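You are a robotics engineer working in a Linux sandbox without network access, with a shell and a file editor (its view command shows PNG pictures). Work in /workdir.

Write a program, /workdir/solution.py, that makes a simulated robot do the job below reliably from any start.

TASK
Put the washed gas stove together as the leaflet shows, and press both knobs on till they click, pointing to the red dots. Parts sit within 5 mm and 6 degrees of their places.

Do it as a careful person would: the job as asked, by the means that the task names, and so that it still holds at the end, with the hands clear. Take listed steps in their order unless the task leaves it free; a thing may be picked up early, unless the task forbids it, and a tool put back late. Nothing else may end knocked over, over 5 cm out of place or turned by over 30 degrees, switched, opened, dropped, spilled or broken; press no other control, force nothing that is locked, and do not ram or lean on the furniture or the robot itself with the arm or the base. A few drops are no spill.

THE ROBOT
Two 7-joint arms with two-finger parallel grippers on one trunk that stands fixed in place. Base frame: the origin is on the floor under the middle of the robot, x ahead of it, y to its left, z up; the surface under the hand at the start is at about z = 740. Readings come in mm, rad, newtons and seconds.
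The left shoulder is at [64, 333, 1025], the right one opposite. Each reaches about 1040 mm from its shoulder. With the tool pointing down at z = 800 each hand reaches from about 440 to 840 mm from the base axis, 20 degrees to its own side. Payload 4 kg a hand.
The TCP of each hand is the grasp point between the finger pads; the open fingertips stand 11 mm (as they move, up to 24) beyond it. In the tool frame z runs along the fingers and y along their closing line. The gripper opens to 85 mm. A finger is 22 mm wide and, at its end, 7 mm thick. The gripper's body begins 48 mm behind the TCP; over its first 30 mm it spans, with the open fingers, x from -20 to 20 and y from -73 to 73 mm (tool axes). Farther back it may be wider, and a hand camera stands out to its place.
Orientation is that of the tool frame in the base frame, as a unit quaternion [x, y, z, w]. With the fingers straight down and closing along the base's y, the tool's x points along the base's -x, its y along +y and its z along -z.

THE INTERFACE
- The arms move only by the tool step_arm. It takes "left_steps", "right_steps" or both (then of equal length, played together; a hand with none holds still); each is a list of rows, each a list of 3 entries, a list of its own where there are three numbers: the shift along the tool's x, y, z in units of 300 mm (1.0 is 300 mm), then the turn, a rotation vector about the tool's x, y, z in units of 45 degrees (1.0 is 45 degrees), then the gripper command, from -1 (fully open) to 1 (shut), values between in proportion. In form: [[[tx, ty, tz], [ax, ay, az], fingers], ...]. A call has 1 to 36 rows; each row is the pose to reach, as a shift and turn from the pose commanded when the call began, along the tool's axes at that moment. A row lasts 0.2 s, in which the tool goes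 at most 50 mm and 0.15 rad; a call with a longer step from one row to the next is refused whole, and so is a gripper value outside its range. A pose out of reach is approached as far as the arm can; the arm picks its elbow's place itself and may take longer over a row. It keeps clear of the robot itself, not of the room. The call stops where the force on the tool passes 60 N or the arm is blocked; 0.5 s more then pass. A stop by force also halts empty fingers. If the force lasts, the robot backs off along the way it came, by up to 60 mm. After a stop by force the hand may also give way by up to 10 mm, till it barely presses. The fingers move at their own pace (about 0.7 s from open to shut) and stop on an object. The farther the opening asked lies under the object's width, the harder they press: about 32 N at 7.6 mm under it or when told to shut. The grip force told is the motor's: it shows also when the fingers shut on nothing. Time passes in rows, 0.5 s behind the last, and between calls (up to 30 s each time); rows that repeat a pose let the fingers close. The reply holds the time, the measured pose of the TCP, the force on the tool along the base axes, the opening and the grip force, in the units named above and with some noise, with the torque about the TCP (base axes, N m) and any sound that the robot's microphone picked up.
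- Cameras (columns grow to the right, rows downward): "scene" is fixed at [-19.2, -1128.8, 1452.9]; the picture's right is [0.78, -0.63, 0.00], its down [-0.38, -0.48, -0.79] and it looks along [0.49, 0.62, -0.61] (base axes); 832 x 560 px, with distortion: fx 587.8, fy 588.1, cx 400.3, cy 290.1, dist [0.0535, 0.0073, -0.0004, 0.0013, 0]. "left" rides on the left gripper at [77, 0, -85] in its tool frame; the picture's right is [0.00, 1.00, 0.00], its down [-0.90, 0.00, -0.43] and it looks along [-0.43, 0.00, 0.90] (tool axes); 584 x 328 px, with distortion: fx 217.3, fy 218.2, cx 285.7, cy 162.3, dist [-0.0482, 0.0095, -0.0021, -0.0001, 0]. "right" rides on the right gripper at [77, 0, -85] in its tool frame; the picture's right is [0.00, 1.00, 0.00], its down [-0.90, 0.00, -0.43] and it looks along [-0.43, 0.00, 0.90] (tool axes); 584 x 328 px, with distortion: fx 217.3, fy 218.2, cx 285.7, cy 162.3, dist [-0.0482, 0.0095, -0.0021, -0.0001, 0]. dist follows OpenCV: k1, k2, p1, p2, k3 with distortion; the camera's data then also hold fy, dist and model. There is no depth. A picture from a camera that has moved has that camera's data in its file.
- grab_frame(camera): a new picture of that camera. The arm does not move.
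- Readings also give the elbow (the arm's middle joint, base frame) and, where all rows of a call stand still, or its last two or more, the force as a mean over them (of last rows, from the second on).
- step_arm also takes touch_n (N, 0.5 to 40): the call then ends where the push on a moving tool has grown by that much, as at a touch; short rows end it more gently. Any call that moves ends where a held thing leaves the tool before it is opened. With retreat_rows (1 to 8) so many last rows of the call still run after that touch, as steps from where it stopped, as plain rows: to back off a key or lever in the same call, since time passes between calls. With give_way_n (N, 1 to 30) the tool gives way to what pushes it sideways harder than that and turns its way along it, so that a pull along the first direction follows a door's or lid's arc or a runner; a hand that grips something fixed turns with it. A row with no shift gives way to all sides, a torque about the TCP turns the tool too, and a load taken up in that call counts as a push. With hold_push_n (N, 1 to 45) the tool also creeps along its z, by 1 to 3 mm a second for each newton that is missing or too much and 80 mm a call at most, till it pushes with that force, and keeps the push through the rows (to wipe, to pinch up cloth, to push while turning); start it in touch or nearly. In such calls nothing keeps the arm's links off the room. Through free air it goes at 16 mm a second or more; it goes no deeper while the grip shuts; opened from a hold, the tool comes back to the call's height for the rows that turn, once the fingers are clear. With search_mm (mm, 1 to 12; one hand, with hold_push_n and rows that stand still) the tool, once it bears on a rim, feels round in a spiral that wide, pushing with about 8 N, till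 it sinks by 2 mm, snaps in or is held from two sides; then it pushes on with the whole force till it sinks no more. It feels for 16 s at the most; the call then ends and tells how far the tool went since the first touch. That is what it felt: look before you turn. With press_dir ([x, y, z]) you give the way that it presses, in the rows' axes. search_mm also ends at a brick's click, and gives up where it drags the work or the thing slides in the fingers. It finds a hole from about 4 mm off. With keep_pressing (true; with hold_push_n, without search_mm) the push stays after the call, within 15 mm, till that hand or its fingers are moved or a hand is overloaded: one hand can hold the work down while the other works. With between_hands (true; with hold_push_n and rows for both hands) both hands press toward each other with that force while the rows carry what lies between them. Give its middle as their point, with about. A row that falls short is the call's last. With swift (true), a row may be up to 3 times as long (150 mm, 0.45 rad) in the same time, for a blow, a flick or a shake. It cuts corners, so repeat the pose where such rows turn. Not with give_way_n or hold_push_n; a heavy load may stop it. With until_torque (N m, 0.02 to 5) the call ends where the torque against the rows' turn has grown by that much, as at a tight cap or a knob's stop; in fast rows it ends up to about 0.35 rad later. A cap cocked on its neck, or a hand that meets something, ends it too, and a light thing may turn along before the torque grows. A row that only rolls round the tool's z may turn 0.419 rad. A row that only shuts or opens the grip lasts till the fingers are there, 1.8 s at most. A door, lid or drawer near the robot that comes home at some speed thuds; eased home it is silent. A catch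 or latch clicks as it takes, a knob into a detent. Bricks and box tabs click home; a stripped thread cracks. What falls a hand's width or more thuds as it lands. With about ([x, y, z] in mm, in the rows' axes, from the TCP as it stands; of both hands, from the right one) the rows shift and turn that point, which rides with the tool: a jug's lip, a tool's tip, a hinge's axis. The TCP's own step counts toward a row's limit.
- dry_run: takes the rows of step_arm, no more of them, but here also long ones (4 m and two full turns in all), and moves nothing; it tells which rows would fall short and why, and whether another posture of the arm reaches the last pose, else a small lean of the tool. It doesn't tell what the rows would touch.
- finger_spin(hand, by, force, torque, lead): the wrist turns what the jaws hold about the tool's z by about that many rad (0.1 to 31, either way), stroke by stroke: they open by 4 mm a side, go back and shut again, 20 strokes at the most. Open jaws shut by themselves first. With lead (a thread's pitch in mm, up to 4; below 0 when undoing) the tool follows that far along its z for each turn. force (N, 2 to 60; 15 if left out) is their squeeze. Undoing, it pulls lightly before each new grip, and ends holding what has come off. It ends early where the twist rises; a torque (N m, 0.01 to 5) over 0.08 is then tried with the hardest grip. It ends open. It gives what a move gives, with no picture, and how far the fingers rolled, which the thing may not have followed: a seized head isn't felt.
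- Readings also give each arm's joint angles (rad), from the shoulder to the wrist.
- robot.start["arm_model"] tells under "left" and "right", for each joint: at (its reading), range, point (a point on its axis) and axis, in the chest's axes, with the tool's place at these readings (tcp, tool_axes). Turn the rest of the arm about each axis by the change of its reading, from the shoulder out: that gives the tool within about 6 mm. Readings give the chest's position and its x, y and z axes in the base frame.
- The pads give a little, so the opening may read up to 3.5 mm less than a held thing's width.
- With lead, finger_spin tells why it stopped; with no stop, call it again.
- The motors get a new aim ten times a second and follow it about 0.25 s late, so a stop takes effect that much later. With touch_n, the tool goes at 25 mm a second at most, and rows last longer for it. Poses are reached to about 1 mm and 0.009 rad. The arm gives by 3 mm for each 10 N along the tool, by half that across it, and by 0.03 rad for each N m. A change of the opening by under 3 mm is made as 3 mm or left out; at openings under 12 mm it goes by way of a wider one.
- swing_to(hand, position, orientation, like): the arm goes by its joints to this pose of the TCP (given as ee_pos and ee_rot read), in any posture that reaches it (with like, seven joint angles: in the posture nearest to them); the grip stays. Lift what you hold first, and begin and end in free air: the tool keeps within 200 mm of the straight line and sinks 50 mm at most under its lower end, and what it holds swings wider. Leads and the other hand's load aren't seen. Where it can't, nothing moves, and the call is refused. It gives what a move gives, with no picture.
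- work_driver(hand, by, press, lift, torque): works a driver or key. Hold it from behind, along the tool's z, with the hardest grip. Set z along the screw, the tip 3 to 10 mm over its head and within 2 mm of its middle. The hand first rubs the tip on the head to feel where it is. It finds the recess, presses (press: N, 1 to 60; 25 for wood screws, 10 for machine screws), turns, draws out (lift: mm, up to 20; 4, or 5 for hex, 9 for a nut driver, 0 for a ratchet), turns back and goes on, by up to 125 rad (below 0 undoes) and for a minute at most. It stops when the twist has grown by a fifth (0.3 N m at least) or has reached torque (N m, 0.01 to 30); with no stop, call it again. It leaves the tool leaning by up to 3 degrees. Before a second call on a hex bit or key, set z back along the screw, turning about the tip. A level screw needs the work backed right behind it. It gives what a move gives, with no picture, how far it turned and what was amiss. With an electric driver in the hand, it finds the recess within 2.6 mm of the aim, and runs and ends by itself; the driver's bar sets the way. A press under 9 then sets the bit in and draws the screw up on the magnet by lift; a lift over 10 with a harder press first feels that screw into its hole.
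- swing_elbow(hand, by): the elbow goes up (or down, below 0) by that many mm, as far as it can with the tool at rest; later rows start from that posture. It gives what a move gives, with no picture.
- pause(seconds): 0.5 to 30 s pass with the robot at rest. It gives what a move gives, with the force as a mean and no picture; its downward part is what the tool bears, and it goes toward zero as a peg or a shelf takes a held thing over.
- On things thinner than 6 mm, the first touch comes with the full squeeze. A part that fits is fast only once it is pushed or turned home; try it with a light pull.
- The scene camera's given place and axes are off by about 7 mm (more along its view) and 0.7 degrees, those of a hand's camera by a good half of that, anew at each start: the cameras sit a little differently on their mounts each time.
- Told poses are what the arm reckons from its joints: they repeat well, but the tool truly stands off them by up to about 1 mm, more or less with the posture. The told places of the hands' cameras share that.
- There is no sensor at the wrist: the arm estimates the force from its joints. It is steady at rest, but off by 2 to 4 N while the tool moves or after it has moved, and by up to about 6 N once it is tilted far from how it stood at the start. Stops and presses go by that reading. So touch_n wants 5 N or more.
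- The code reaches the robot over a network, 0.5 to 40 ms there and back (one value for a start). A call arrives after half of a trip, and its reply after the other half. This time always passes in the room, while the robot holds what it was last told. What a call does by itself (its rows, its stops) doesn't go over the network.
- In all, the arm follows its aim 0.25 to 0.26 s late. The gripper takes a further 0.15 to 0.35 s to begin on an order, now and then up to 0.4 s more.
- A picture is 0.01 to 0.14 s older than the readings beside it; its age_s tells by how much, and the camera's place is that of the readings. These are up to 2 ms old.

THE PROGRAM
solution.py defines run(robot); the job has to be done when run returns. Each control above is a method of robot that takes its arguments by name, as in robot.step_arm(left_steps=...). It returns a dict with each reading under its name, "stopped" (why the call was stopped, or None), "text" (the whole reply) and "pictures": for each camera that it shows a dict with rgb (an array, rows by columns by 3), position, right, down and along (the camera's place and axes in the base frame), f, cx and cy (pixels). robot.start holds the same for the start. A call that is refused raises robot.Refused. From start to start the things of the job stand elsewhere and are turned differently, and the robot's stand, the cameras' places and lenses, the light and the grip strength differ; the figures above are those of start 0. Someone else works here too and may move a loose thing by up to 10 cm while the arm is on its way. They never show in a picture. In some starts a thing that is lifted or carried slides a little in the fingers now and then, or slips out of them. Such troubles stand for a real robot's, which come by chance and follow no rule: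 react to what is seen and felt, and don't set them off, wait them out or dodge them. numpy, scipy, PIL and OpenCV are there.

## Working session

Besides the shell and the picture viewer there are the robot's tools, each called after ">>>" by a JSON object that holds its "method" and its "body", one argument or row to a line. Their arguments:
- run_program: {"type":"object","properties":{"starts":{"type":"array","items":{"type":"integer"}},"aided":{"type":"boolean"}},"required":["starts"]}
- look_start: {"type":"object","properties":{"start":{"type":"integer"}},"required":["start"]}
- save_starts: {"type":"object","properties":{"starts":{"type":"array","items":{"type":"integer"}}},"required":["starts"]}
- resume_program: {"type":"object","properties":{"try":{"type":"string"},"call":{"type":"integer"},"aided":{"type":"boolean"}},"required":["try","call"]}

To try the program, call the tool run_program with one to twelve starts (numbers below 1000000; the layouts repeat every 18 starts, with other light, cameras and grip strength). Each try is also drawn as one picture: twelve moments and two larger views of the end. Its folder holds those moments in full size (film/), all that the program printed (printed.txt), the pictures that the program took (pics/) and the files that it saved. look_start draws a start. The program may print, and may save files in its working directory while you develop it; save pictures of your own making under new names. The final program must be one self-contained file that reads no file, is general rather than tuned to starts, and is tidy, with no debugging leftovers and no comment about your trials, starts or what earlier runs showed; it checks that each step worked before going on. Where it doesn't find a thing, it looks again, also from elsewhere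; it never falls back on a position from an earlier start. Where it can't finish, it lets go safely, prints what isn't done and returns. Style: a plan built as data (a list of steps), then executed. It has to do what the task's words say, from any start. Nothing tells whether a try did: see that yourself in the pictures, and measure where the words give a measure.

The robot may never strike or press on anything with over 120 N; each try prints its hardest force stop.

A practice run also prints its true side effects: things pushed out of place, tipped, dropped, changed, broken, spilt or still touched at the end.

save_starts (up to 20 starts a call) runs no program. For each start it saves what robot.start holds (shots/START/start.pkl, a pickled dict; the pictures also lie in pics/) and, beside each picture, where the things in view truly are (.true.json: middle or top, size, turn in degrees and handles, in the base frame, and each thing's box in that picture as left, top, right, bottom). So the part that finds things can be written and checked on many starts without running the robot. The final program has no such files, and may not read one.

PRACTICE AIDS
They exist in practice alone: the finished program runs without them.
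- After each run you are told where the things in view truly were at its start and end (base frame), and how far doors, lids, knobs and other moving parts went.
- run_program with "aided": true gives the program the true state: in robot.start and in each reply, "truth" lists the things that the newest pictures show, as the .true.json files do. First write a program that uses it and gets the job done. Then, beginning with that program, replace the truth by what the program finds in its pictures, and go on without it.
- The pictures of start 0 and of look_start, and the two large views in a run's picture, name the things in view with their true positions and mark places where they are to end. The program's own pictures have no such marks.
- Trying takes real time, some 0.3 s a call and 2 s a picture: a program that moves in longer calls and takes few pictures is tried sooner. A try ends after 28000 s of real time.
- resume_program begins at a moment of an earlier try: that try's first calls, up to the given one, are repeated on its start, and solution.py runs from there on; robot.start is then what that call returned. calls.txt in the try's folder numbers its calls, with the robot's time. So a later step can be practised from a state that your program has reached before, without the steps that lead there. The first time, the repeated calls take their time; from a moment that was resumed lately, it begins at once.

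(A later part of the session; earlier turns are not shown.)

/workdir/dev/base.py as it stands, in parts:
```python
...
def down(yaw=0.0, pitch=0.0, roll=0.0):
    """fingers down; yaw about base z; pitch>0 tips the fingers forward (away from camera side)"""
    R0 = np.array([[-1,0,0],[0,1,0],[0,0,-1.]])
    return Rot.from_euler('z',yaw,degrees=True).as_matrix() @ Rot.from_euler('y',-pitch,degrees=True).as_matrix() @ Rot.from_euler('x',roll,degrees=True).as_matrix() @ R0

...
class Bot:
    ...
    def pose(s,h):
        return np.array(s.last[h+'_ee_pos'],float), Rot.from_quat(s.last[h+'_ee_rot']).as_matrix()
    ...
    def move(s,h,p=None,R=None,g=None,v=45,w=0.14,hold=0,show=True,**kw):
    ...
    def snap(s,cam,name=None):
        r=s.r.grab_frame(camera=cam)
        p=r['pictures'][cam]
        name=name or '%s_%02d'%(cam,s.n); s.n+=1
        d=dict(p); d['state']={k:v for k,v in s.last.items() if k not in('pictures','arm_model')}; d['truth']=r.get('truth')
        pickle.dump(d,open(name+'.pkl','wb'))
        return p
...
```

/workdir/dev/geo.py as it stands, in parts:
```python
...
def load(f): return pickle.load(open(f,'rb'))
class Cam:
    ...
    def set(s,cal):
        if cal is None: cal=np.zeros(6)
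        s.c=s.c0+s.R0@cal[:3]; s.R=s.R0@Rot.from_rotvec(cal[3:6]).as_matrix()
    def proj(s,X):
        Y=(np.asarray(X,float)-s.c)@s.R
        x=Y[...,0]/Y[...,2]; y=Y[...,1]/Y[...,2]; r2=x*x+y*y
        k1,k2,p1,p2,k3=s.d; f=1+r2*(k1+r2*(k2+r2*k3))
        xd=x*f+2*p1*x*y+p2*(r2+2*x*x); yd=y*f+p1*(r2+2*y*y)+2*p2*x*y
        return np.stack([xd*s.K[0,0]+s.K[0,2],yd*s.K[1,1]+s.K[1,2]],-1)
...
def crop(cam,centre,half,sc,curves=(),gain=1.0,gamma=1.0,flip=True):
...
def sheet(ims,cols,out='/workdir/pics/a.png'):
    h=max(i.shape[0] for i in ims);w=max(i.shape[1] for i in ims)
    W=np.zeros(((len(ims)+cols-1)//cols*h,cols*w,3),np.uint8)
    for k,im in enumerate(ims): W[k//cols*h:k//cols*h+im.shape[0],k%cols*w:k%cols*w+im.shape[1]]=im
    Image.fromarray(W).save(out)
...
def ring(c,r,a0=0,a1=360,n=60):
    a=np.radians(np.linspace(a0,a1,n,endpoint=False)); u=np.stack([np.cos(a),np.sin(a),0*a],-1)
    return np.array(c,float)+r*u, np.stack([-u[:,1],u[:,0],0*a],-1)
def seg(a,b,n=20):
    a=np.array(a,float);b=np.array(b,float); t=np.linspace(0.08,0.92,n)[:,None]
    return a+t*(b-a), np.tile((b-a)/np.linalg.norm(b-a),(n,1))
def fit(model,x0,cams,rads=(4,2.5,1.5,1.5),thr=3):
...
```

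View /workdir/pics/a.png

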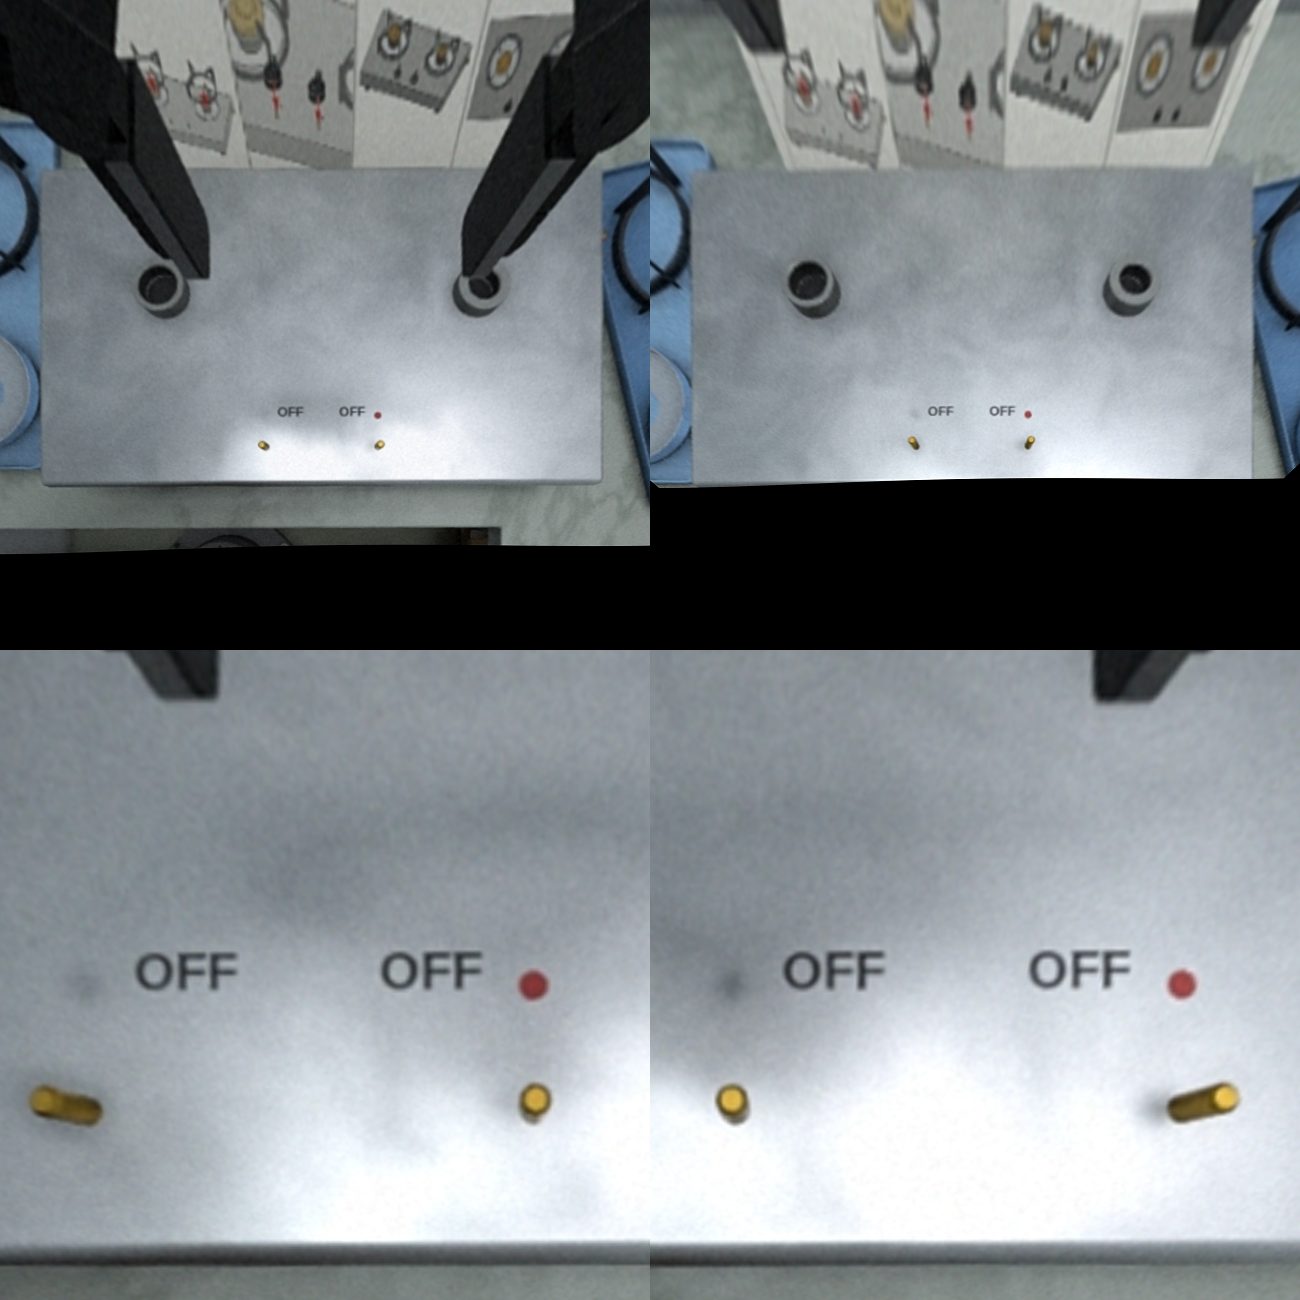

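```bash
cd /workdir/dev && cat > t.py <<'EOF'
from geo import *
np.set_printoptions(precision=2,suppress=True,linewidth=200)
cal=np.load('cal0.npy')
C=lambda n: Cam(load(f'/workdir/runs/006_start0/{n}.pkl'),cal)
names=['cal%d'%k for k in range(9)]+['stemL','stemR','stemR2','sockR','sockR2','sockL','sockL3','stemL3']
cams=[C(n) for n in names]
fm=cv2.dilate((np.median([c.rgb.mean(2) for c in cams],0)<55).astype(np.uint8),np.ones((11,11)))>0
def vis(c,X):
    u=c.proj(X).round().astype(int)
    Y=(np.array(X)-c.c)@c.R
    return Y[2]>30 and np.hypot(*Y[:2])/Y[2]<1.5 and 12<u[0]<572 and 12<u[1]<316 and not fm[u[1]-10:u[1]+10,u[0]-10:u[0]+10].any()
x0=np.r_[cal[:3],cal[3:]*100, 477,-215,826,15.5, 477,-469,826,12.5, 20, 378,-386.6,813.6,3, 353,-386.6,829.5,353,-296.6,829.5,2.2]
V={id(c):[vis(c,x0[k:k+3]) for k in (6,10,15,19,22)] for c in cams}
def model(x,c):
    c.set(np.r_[x[:3],x[3:6]/100]); v=V[id(c)]; o=[]
    if v[0]: o+=[(*ring(x[6:9],x[9]),0)]
    if v[1]: o+=[(*ring(x[10:13],x[13]),0)]
    if v[2]: o+=[(*ring(x[15:18],x[18],n=24),0)]
    if v[3] and np.linalg.norm(c.c-x[19:22])<170: o+=[(*ring(x[19:22],x[25],n=16),0)]
    if v[4] and np.linalg.norm(c.c-x[22:25])<170: o+=[(*ring(x[22:25],x[25],n=16),0)]
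    return o
cams=[c for c in cams if any(V[id(c)])]
x,m,n=fit(model,x0,cams,(3,2,1.5,1.5,1))
print(x[:3],np.degrees(x[3:6]/100),x[6:10],x[10:14],x[15:19],x[19:22],x[22:],m,n,sep='\n')
np.save('cal1.npy',np.r_[x[:3],x[3:6]/100]); cal=np.load('cal1.npy')
ims=[]
for nm,k,half,sc in (('sockL',6,45,5),('sockL3',6,45,5),('sockR',10,45,5),('sockR2',10,45,5),('stemR',19,15,15),('stemR2',19,15,15),('stemL3',19,28,8),('stemL',19,15,15)):
    c=C(nm); cv=[ring(x[k:k+3],x[k+3] if k<19 else x[25])[0]]
    if k<19: cv+=[ring(x[k:k+3],20)[0],ring([*x[k:k+2],x[17]],20)[0]]
    else: cv+=[ring([*x[k:k+2],x[17]],3,n=20)[0]]
    ims.append(crop(c,x[k:k+3]-[0,0,5],half,sc,cv))
sheet(ims,4)
EOF
python3 t.py
```

```text
Traceback (most recent call last):
  File "/workdir/dev/t.py", line 23, in <module>
    x,m,n=fit(model,x0,cams,(3,2,1.5,1.5,1))
          ~~~^^^^^^^^^^^^^^^^^^^^^^^^^^^^^^^
  File "/workdir/dev/geo.py", line 82, in fit
    s=least_squares(res,x,loss='cauchy',f_scale=0.3); x=s.x
ValueError: could not broadcast input array from shape (1467,) into shape (1493,)
```

View /workdir/pics/a.png

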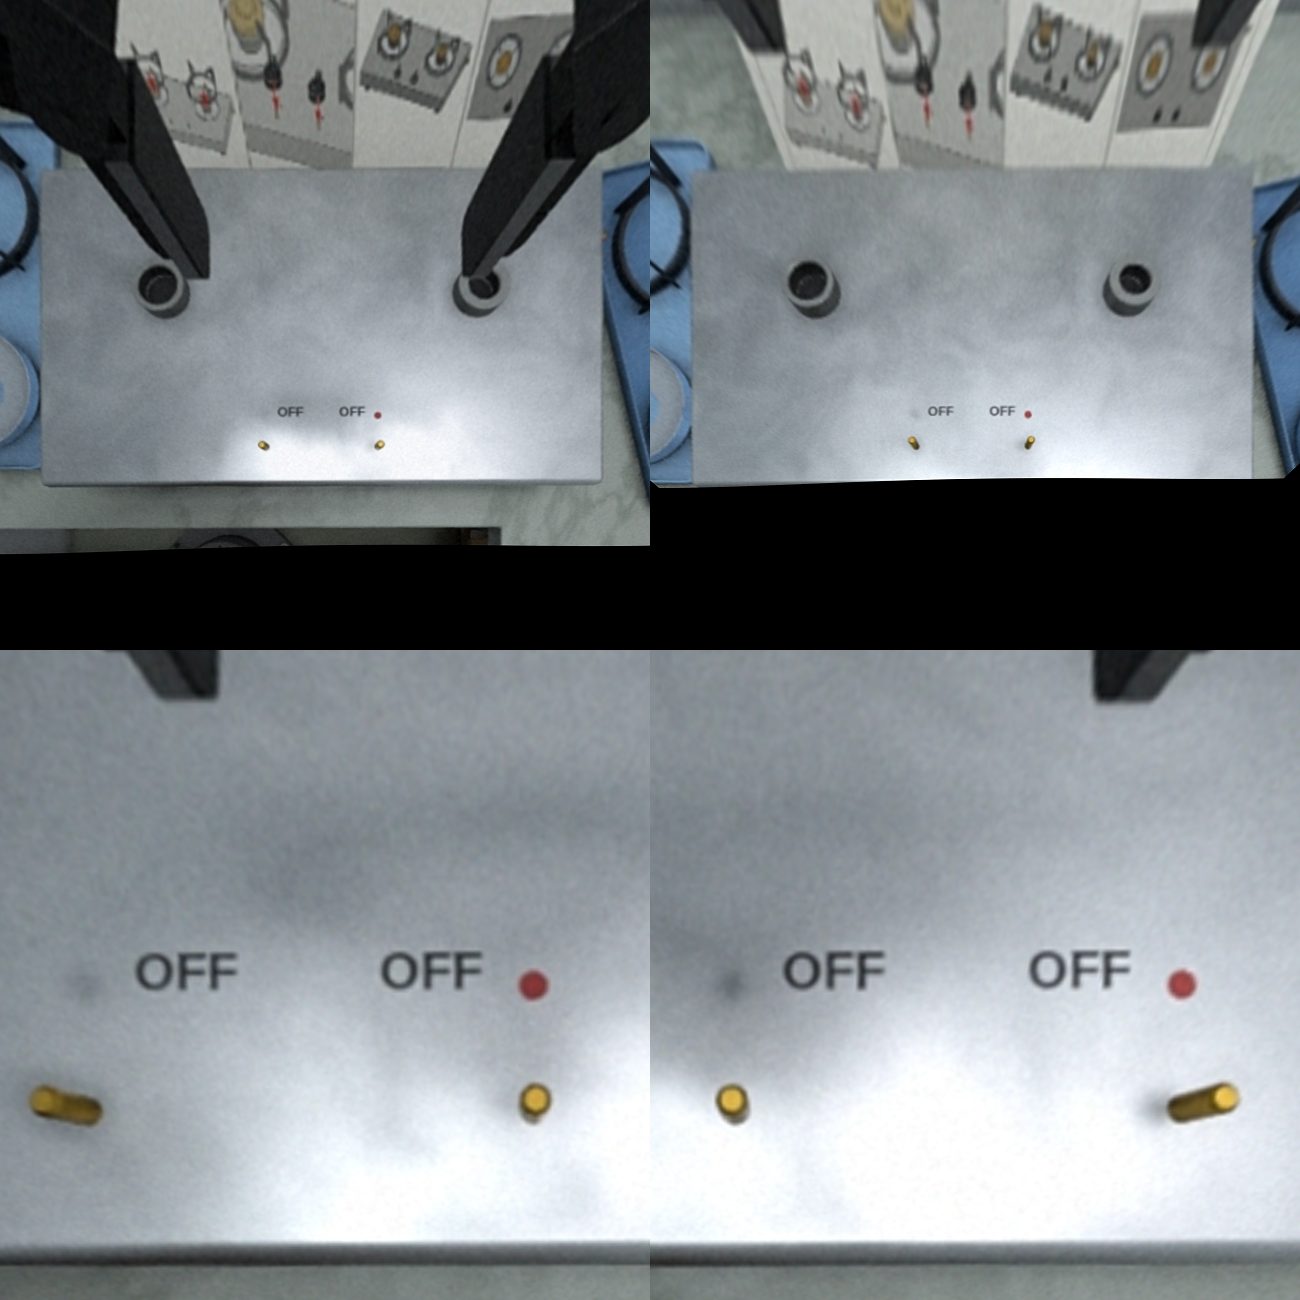

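```bash
cd /workdir/dev && sed -i 's/np.linalg.norm(c.c-x\[/np.linalg.norm(c.c0-x0[/; s/x\[9\]),0)/x[9]),-1)/; s/x\[13\]),0)/x[13]),-1)/; s/n=24),0)/n=24),-1)/; s/n=16),0)/n=16),1)/' t.py && python3 t.py
```

```text
[ 2.65 -0.81 -1.74]
[0.13 0.45 0.09]
[ 475.79 -217.22  824.82   14.94]
[ 475.47 -466.82  824.51   12.13]
[ 377.71 -386.7   814.11    2.72]
[ 352.84 -386.53  827.51]
[ 352.67 -296.86  828.48    1.78]
0.17841893466105058
1702
```

View /workdir/pics/a.png

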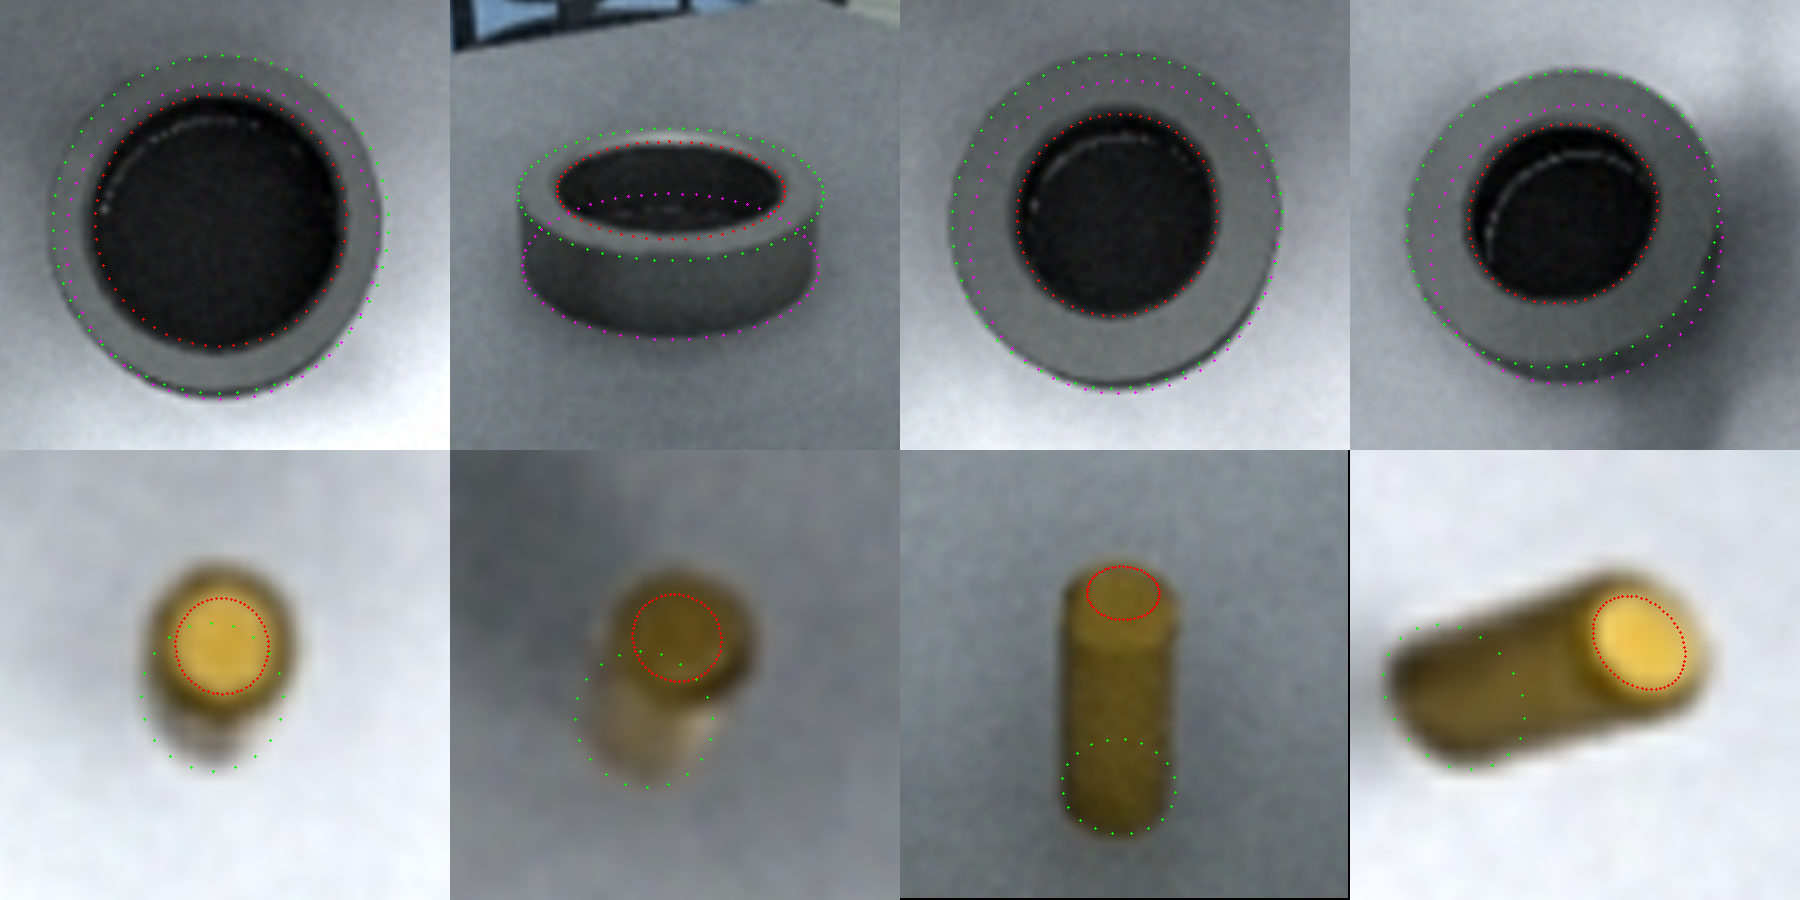

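```bash
cd /workdir/dev && cat > t.py <<'EOF'
from geo import *
np.set_printoptions(precision=2,suppress=True,linewidth=200)
cal=np.load('cal1.npy')
C=lambda n: Cam(load(f'/workdir/runs/006_start0/{n}.pkl'),cal)
def show(c,ctr,prof,half,sc,**k):
    return crop(c,[ctr[0],ctr[1],757],half,sc,[ring([ctr[0],ctr[1],z],r,n=40)[0] for r,z in prof],**k)
ims=[]
for nm,ctr,prof,half,sc in (
  ('headA',(509,-861),[(28.5,770),(23.5,770),(28.5,760)],56,4),('headS',(509,-861),[(28.5,770),(23.5,770),(28.5,760),(14,744)],45,5),
  ('headLB',(517,159),[(23,770),(18.5,770)],45,5),('headLS',(517,159),[(23,770),(18.5,770),(23,760),(11,744)],37,6),
  ('capA',(400,-877),[(29.5,757),(29.5,749)],56,4),('capS',(400,-877),[(29.5,757),(29.5,749)],45,5),
  ('capLB',(407,152),[(24,757),(24,749)],45,5),('capLA',(407,152),[(24,757),(24,749)],45,5),
  ('dripA',(383,-742),[(62,757),(22,745),(60,749)],75,3),('dripB',(383,-742),[(62,757),(22,745),(60,749)],112,2),
  ('dripLA',(419,16),[(62,757),(22,745),(60,749)],75,3),('capS',(383,-742),[(62,757),(22,745),(60,749)],224,1),
  ):
    ims.append(show(C(nm),ctr,prof,half,sc))
sheet(ims,4)
EOF
python3 t.py
```

```text
(no output)
```

View /workdir/pics/a.png

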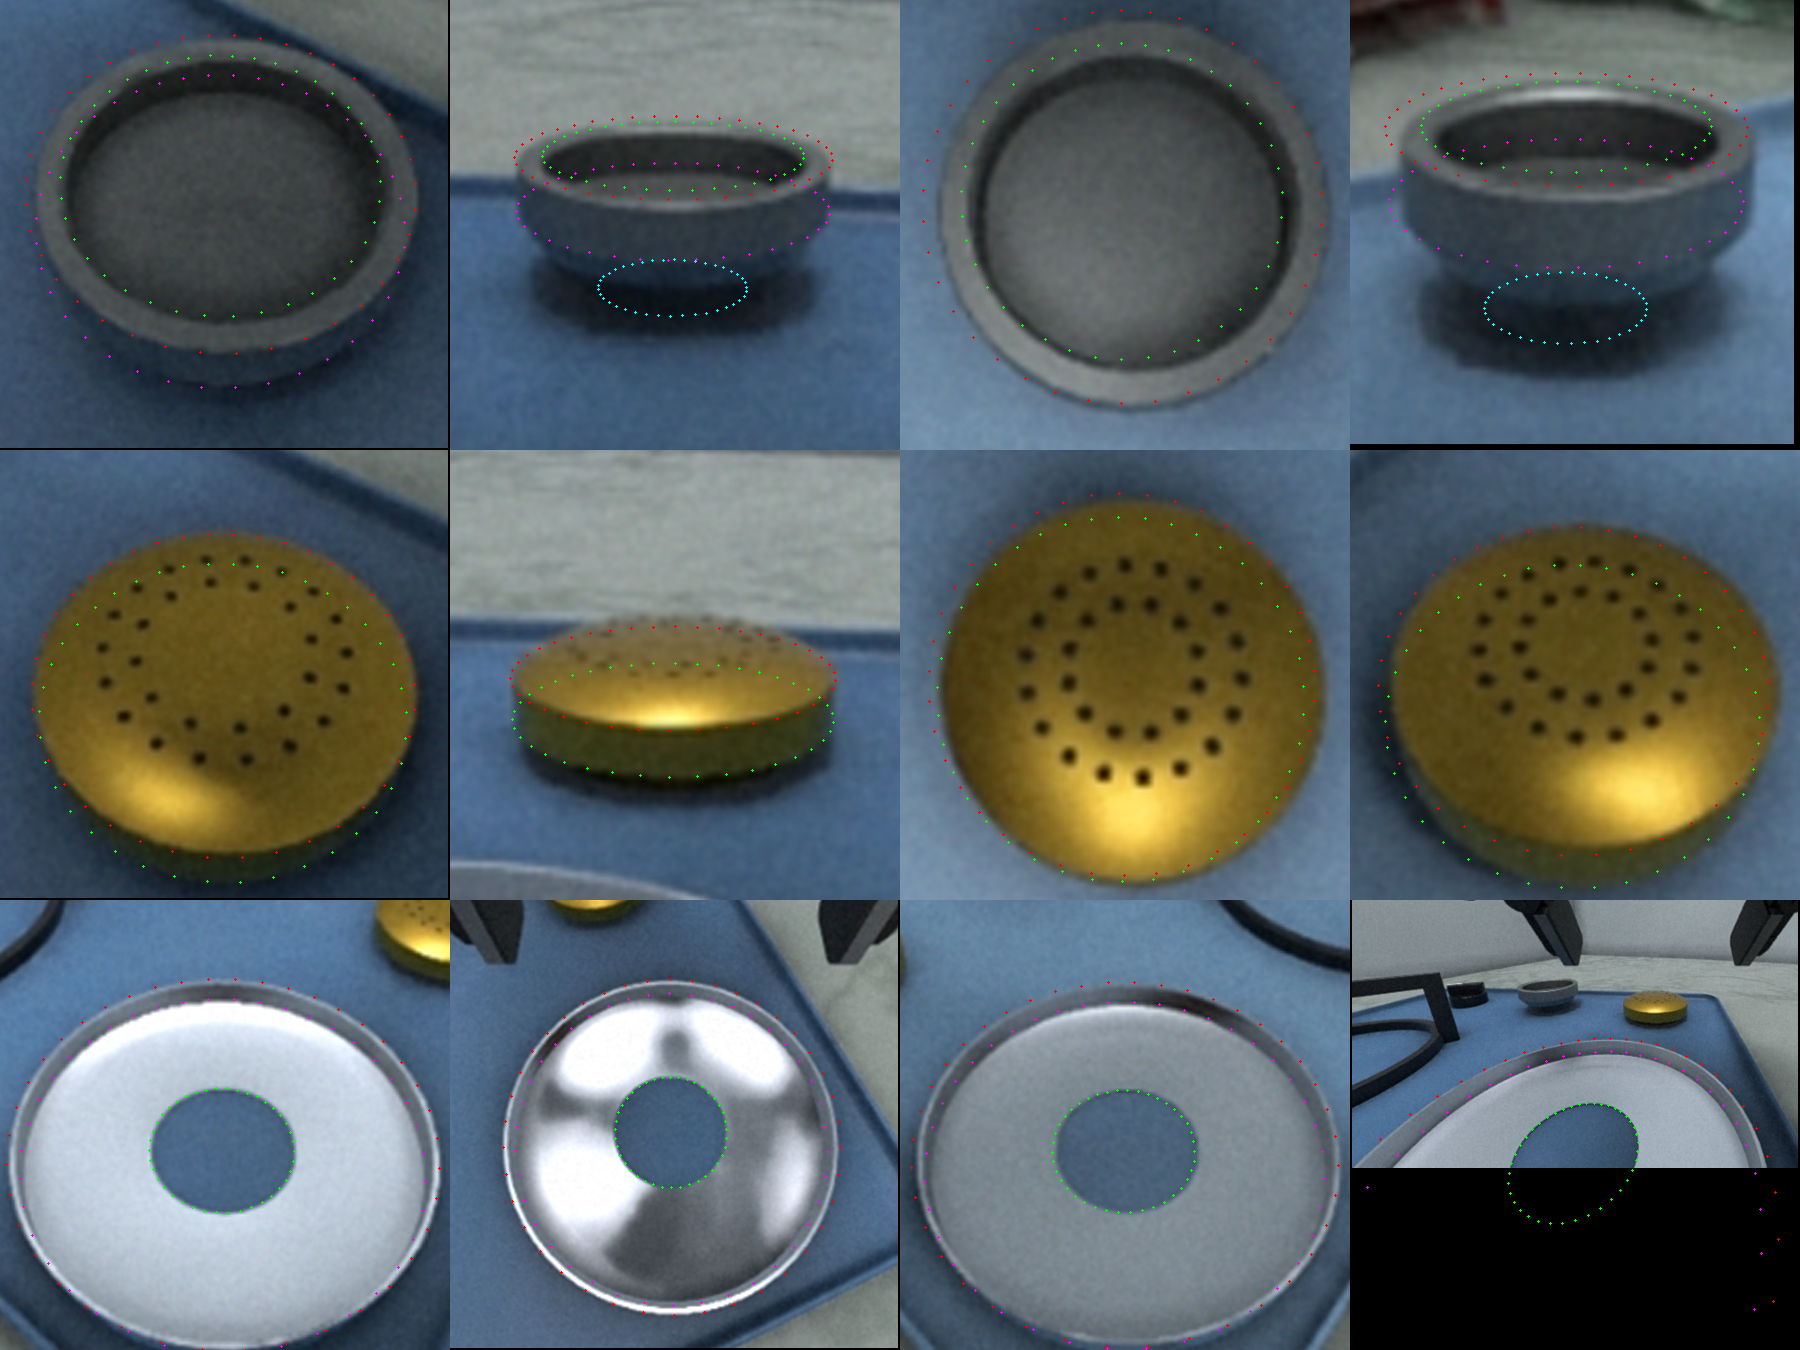

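```bash
cd /workdir/dev && cat > t.py <<'EOF'
from geo import *
np.set_printoptions(precision=2,suppress=True,linewidth=200)
cal=np.load('cal1.npy')
C=lambda n,cal=cal: Cam(load(f'/workdir/runs/006_start0/{n}.pkl'),cal)
def T(ctr,yaw,P): return np.array(P,float)@Rot.from_euler('z',yaw,degrees=True).as_matrix().T+ctr
def poly(P): return np.concatenate([seg(P[i],P[i+1],8)[0] for i in range(len(P)-1)])
def supp(ctr,yaw):
    o=[ring(np.add(ctr,[0,0,8]),64)[0],ring(np.add(ctr,[0,0,8]),69)[0],ring(ctr,69)[0]]
    A=[]
    for k in range(4):
        for s in (-2,2):
            A.append(T(ctr,yaw+90*k,poly([(80,s,0),(80,s,52),(34,s,52),(34,s,44),(70,s,44),(70,s,8)])))
    return o+[np.concatenate(A)]
ims=[]
for nm,ctr,yaw,half,sc in (('suppA',(567,-714,744),-32,100,4),('suppS',(567,-714,744),-32,80,5),('suppLB',(605,28,744),-46,133,3),('headS',(567,-714,744),-32,133,3)):
    c=C(nm)
    ims.append(crop(c,np.add(ctr,[0,0,20]) if nm!='headS' else [540,-760,770],half,sc,supp(ctr,yaw),gamma=0.6))
sheet(ims,2)
ims=[]
for nm,ctr in (('knobA',(612,-842)),('knobLA',(623,162)))+tuple(('Lknob%d'%k,(623,162)) for k in range(5)):
    c=C(nm,None if nm[0]=='L' else cal)
    ims.append(crop(c,[*ctr,756],45,5,[] if nm[0]=='L' else [ring([*ctr,z],18,n=30)[0] for z in (744,756)],gamma=0.5))
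ims.append(crop(C('capS'),[612,-842,756],22,10,gamma=0.5))
sheet(ims,4,'/workdir/pics/b.png')
EOF
python3 t.py
```

```text
(no output)
```

View /workdir/pics/a.png

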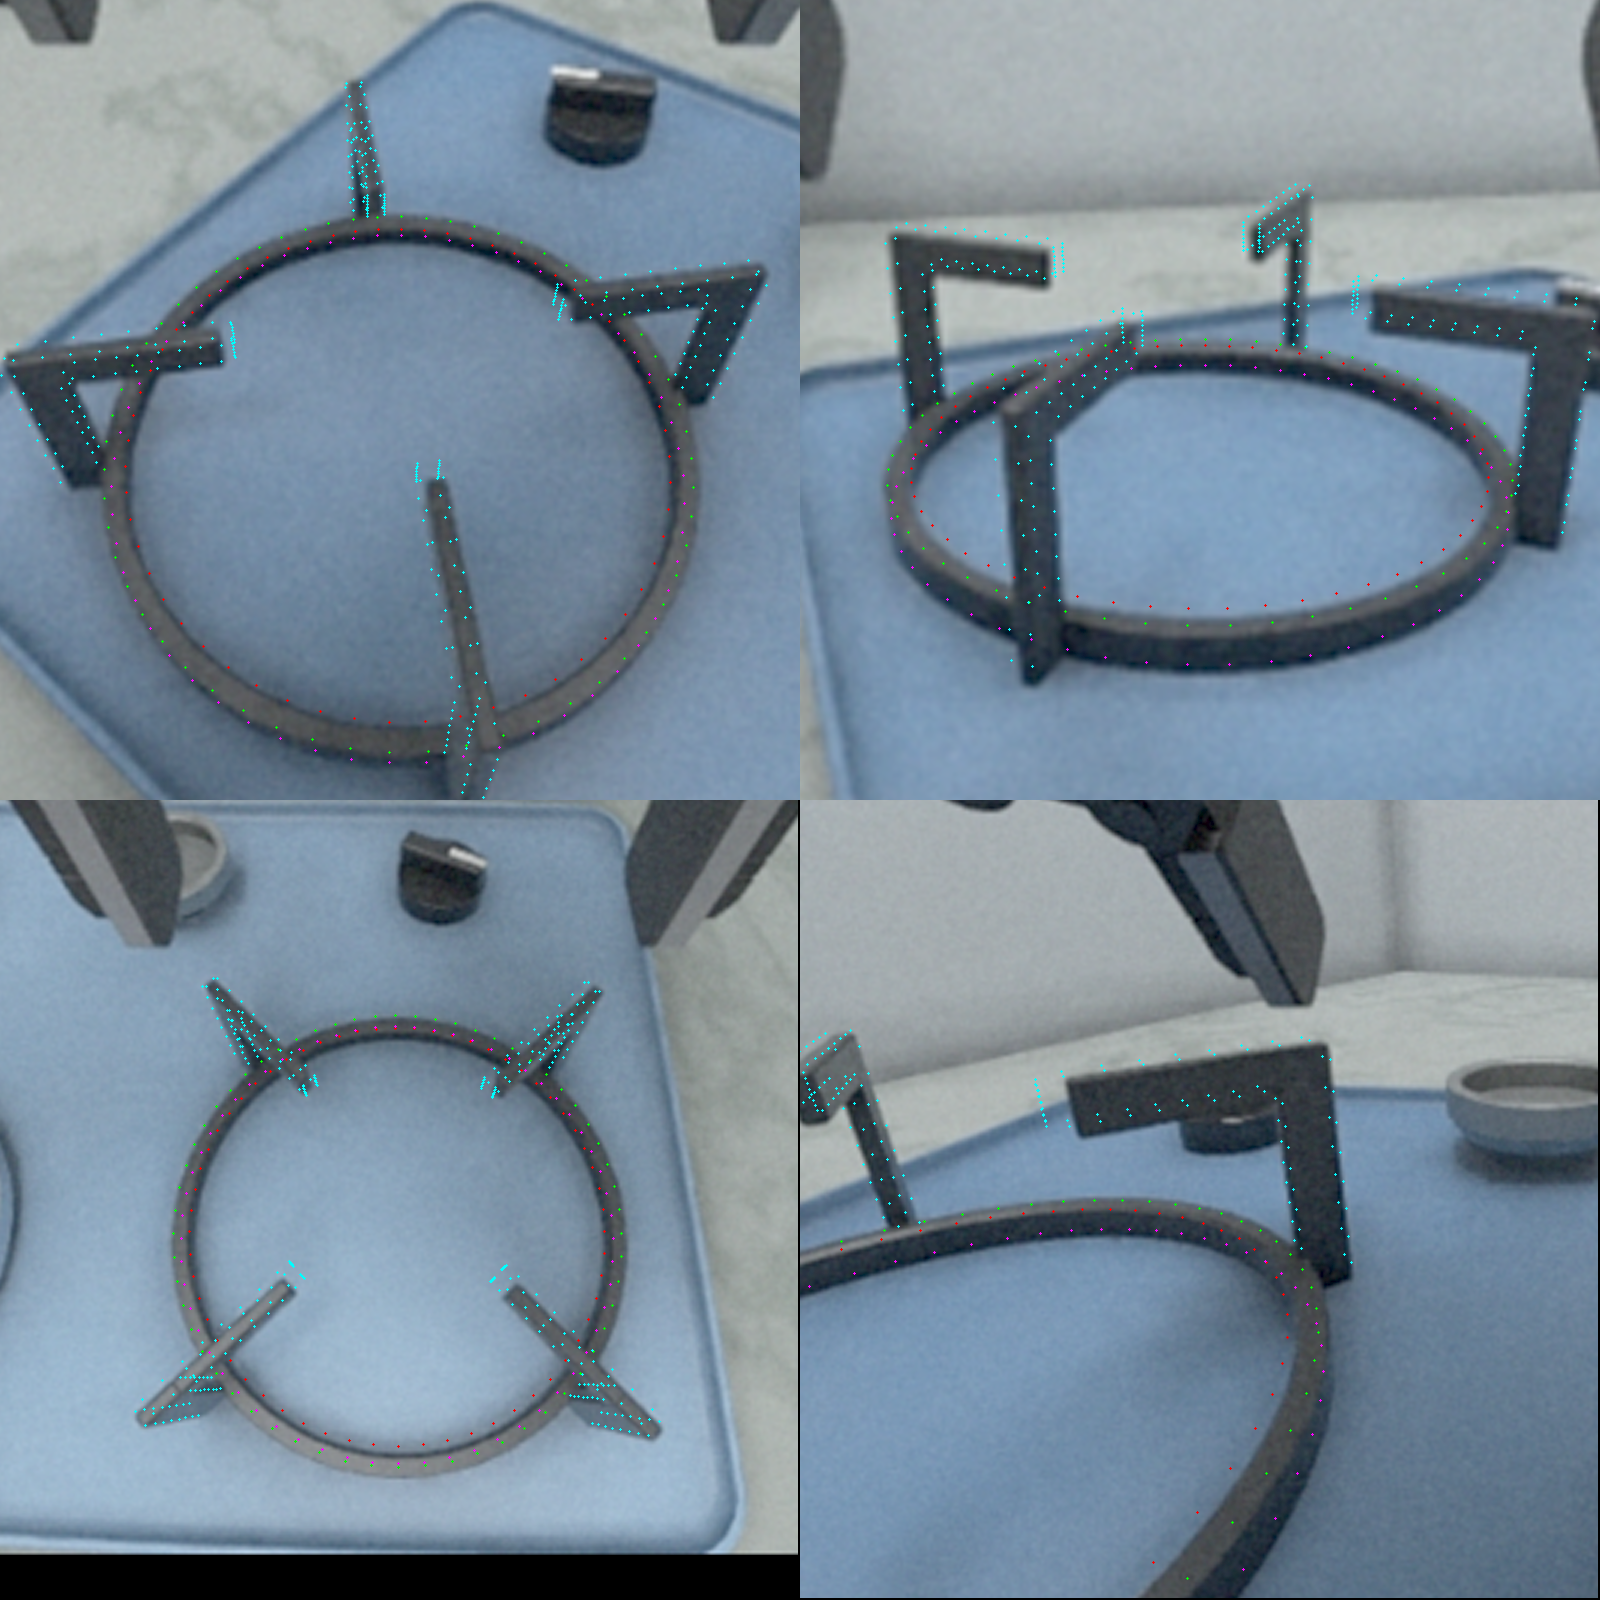

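View /workdir/pics/b.png

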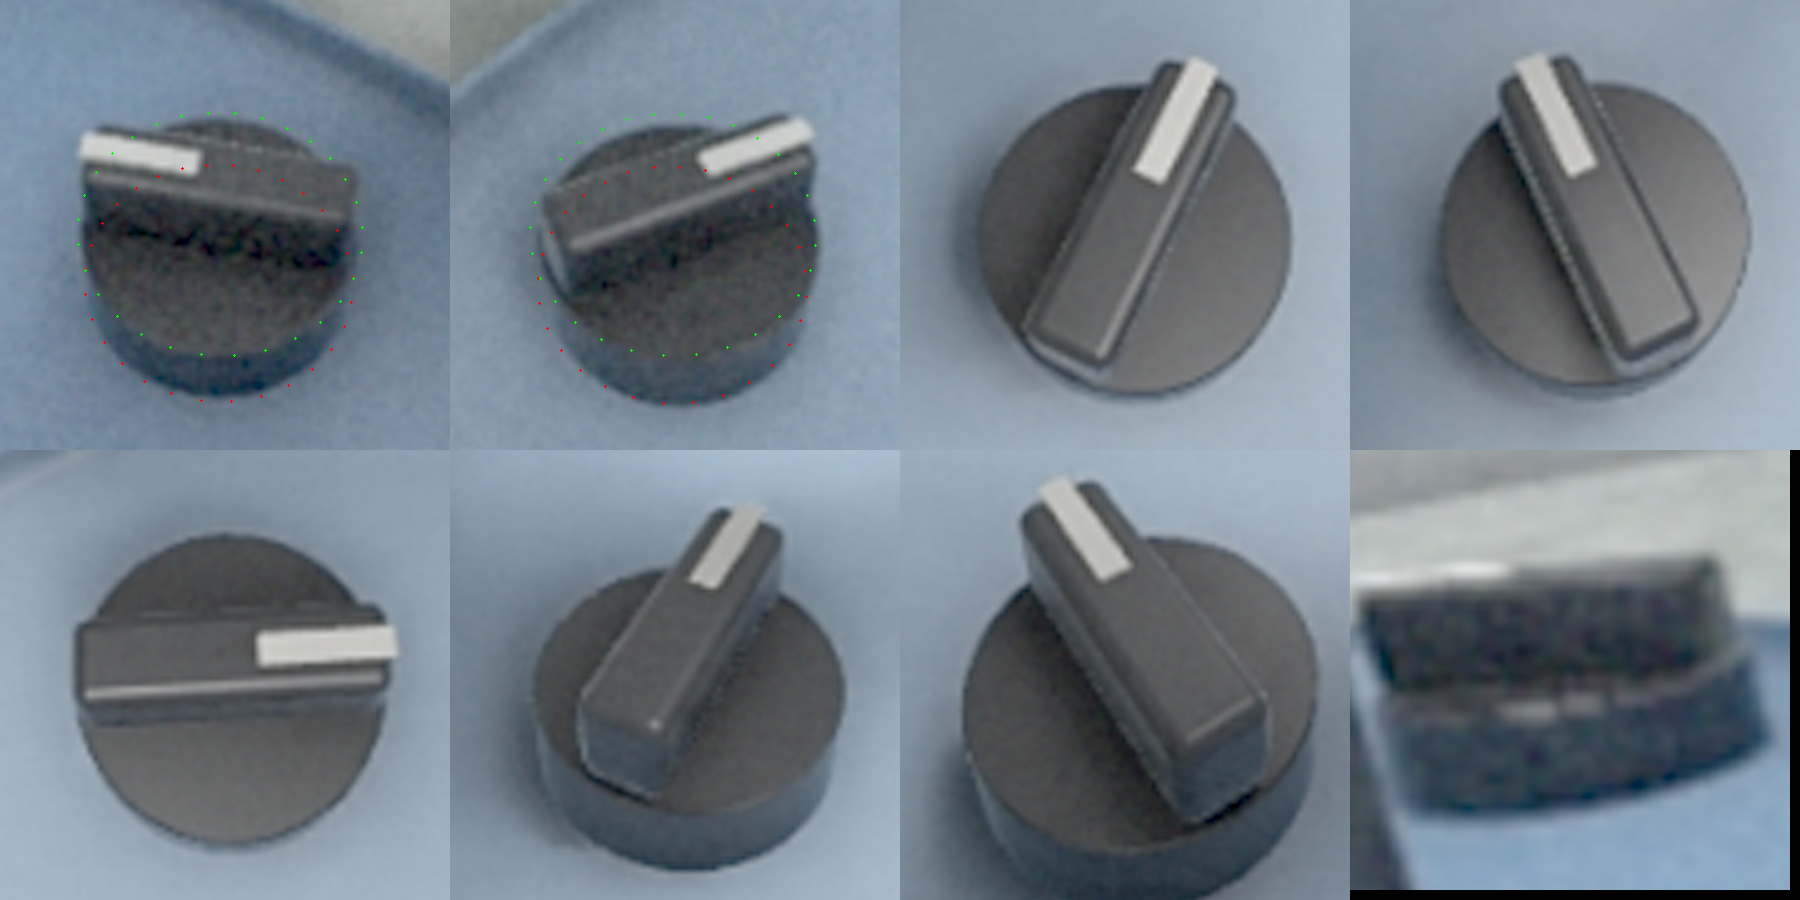

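```bash
cd /workdir/dev && cat > t.py <<'EOF'
from geo import *
np.set_printoptions(precision=2,suppress=True,linewidth=200)
cal=np.load('cal1.npy')
RC=np.array([[0,1,0],[-0.9026,0,-0.4305],[-0.4305,0,0.9026]]).T
ims=[]
for g in (85,70,55,40,25,10,0):
    p=dict(load(f'/workdir/runs/006_start0/fing{g}.pkl')); gap=p['state']['right_finger_gap']
    p.update(position=[77,0,-85],right=RC[:,0],down=RC[:,1],along=RC[:,2]); c=Cam(p,cal)
    th=np.arcsin((gap/2-5)/57); tip=24.3-57*(1-np.cos(th))
    def model(x,c):
        o=[]
        for s,y in ((1,x[0]),(-1,x[1])):
            o.append((*seg([11,y,x[2]-25],[11,y,x[2]],10),0)) if 0 else None
            o.append((*seg([11,y+s*1,x[2]],[11,y+s*6,x[2]],8),0))
            if gap>30: o.append((*seg([11,y,x[2]],[-11,y,x[2]],12),0))
            o.append((*seg([11,y+s*x[3],x[2]-8],[11,y+s*x[3],x[2]],8),0))
        return o
    x,m,n=fit(model,[gap/2,-gap/2,tip,7],[c],(3,2,1.5))
    print(gap,tip,x,m,n)
    if g in (85,55,25,0):
        cv=[np.concatenate([seg([a,y+s*t,x[2]-37],[a,y+s*t,x[2]],12)[0] for a in (11,-11) for t in (0,7) for s,y in ((1,x[0]),(-1,x[1]))])]
        ims.append(crop(c,[0,0,-5],140,3,cv,gamma=0.5)[:560])
sheet(ims,2)
EOF
python3 t.py
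cat > e5.py <<'EOF'
def tip(g): return 24.3-57*(1-np.cos(np.arcsin((g/2-5)/57)))
def u(a): return np.array([np.cos(np.radians(a)),np.sin(np.radians(a)),0])
Z=np.array([0,0,1.])
def pick(b,p,R,g,w,name):
    h='right'; p=np.array(p,float); t=p-R[:,2]*tip(w)
    cur=b.pose(h)[0]
    b.move(h,[cur[0],cur[1],960],show=False)
    b.move(h,[t[0],t[1],960] if np.hypot(t[0]-64,t[1]+333)<680 else t-R[:,2]*200,R,g=g,show=False)
    b.move(h,t-R[:,2]*50,R,hold=2,show=False); b.snap(h,name+'_pre')
    b.move(h,t,R,v=10,hold=1)
    b.move(h,None,None,g=0,hold=5); b.snap(h,name+'_grip')
    b.move(h,t+Z*40,R,v=10,hold=3); b.snap(h,name+'_lift')
    b.move(h,[500,t[1]*0.9-35,930],R,v=25,show=False)
def show(b,R,name):
    h='right'
    b.move(h,[450,-250,950],R,v=30,hold=3); b.snap('left',name+'_side'); b.snap(h,name+'_held')
def place(b,p,R,w,g,name):
    h='right'; p=np.array(p,float); t=p-R[:,2]*tip(w)
    b.move(h,[t[0],t[1],950],R,v=30,show=False)
    b.move(h,t+Z*22,R,v=20,hold=3); b.snap(h,name+'_over'); b.snap('left',name+'_overL')
    b.move(h,t-Z*4,R,v=4,touch_n=6); b.snap(h,name+'_down')
    b.move(h,None,None,g=g,hold=4)
    b.move(h,t+Z*60,R,v=15,hold=3,show=False); b.snap(h,name+'_done');  b.snap('left',name+'_doneL')
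def run(robot):
    b=Bot(robot)
    R=down(-90,60)
    b.move('left',[450,0,1050],down(-45,30)); b.move('left',[450,-40,975],R)
    SL=np.array([475,-217,814.]); SR=np.array([475,-467,814.])
    # drip trays
    pick(b,np.array([383,-742,747])+61.3*u(90),down(0),18,1,'dripR'); show(b,down(0),'dripR')
    place(b,SR+61.3*u(90)+3*Z,down(0),1,14,'dripR')
    b.move('left',[450,250,1050],down(0,0))
    pick(b,np.array([419,16,747])+61.3*u(-90),down(0),18,1,'dripL')
    b.move('right',[450,-280,950],down(0)); b.move('left',[450,0,1050],down(-45,30)); b.move('left',[450,-40,975],R)
    place(b,SL+61.3*u(-90)+3*Z,down(0),1,14,'dripL')
    pick(b,[509,-861,758],down(-30,8),75,57,'headB'); show(b,down(0,8),'headB')
    place(b,SL+Z*(12+4),down(0,8),57,70,'headB')
    pick(b,[400,-877,748],down(-30,0),75,59,'capB'); show(b,down(0,0),'capB')
    place(b,SL+Z*(12+16),down(0,0),59,72,'capB')
    pick(b,np.array([567,-714,778])+49*u(58),down(58),24,4,'suppR'); show(b,down(45),'suppR')
    place(b,SR+49*u(45)+Z*34,down(45),4,20,'suppR')
EOF
cat base.py e5.py > ../solution.py
```

```text
85.3 10.095764977390001 [ 41.16 -41.23   7.56   8.12] 0.11528069053005247 58
70.4 15.642114144915091 [ 34.02 -34.23  13.03   7.5 ] 0.18078580992378923 60
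55.2 19.6281950768417 [ 26.75 -26.89  16.55   7.32] 0.11412536411669341 60
40.5 22.222103929110364 [ 19.61 -19.72  19.17   7.  ] 0.09115216310527119 60
25.2 23.791061239810325 [ 27.09 -27.31  20.63  -8.01] 0.06514049728785404 36
10.4 24.29964912172706 [ 5.4  -5.54 20.81  6.2 ] 0.03481300963393595 36
0.0 24.08027826631356 [-0.8   0.56 20.66  6.21] 0.025154198267976026 36
```

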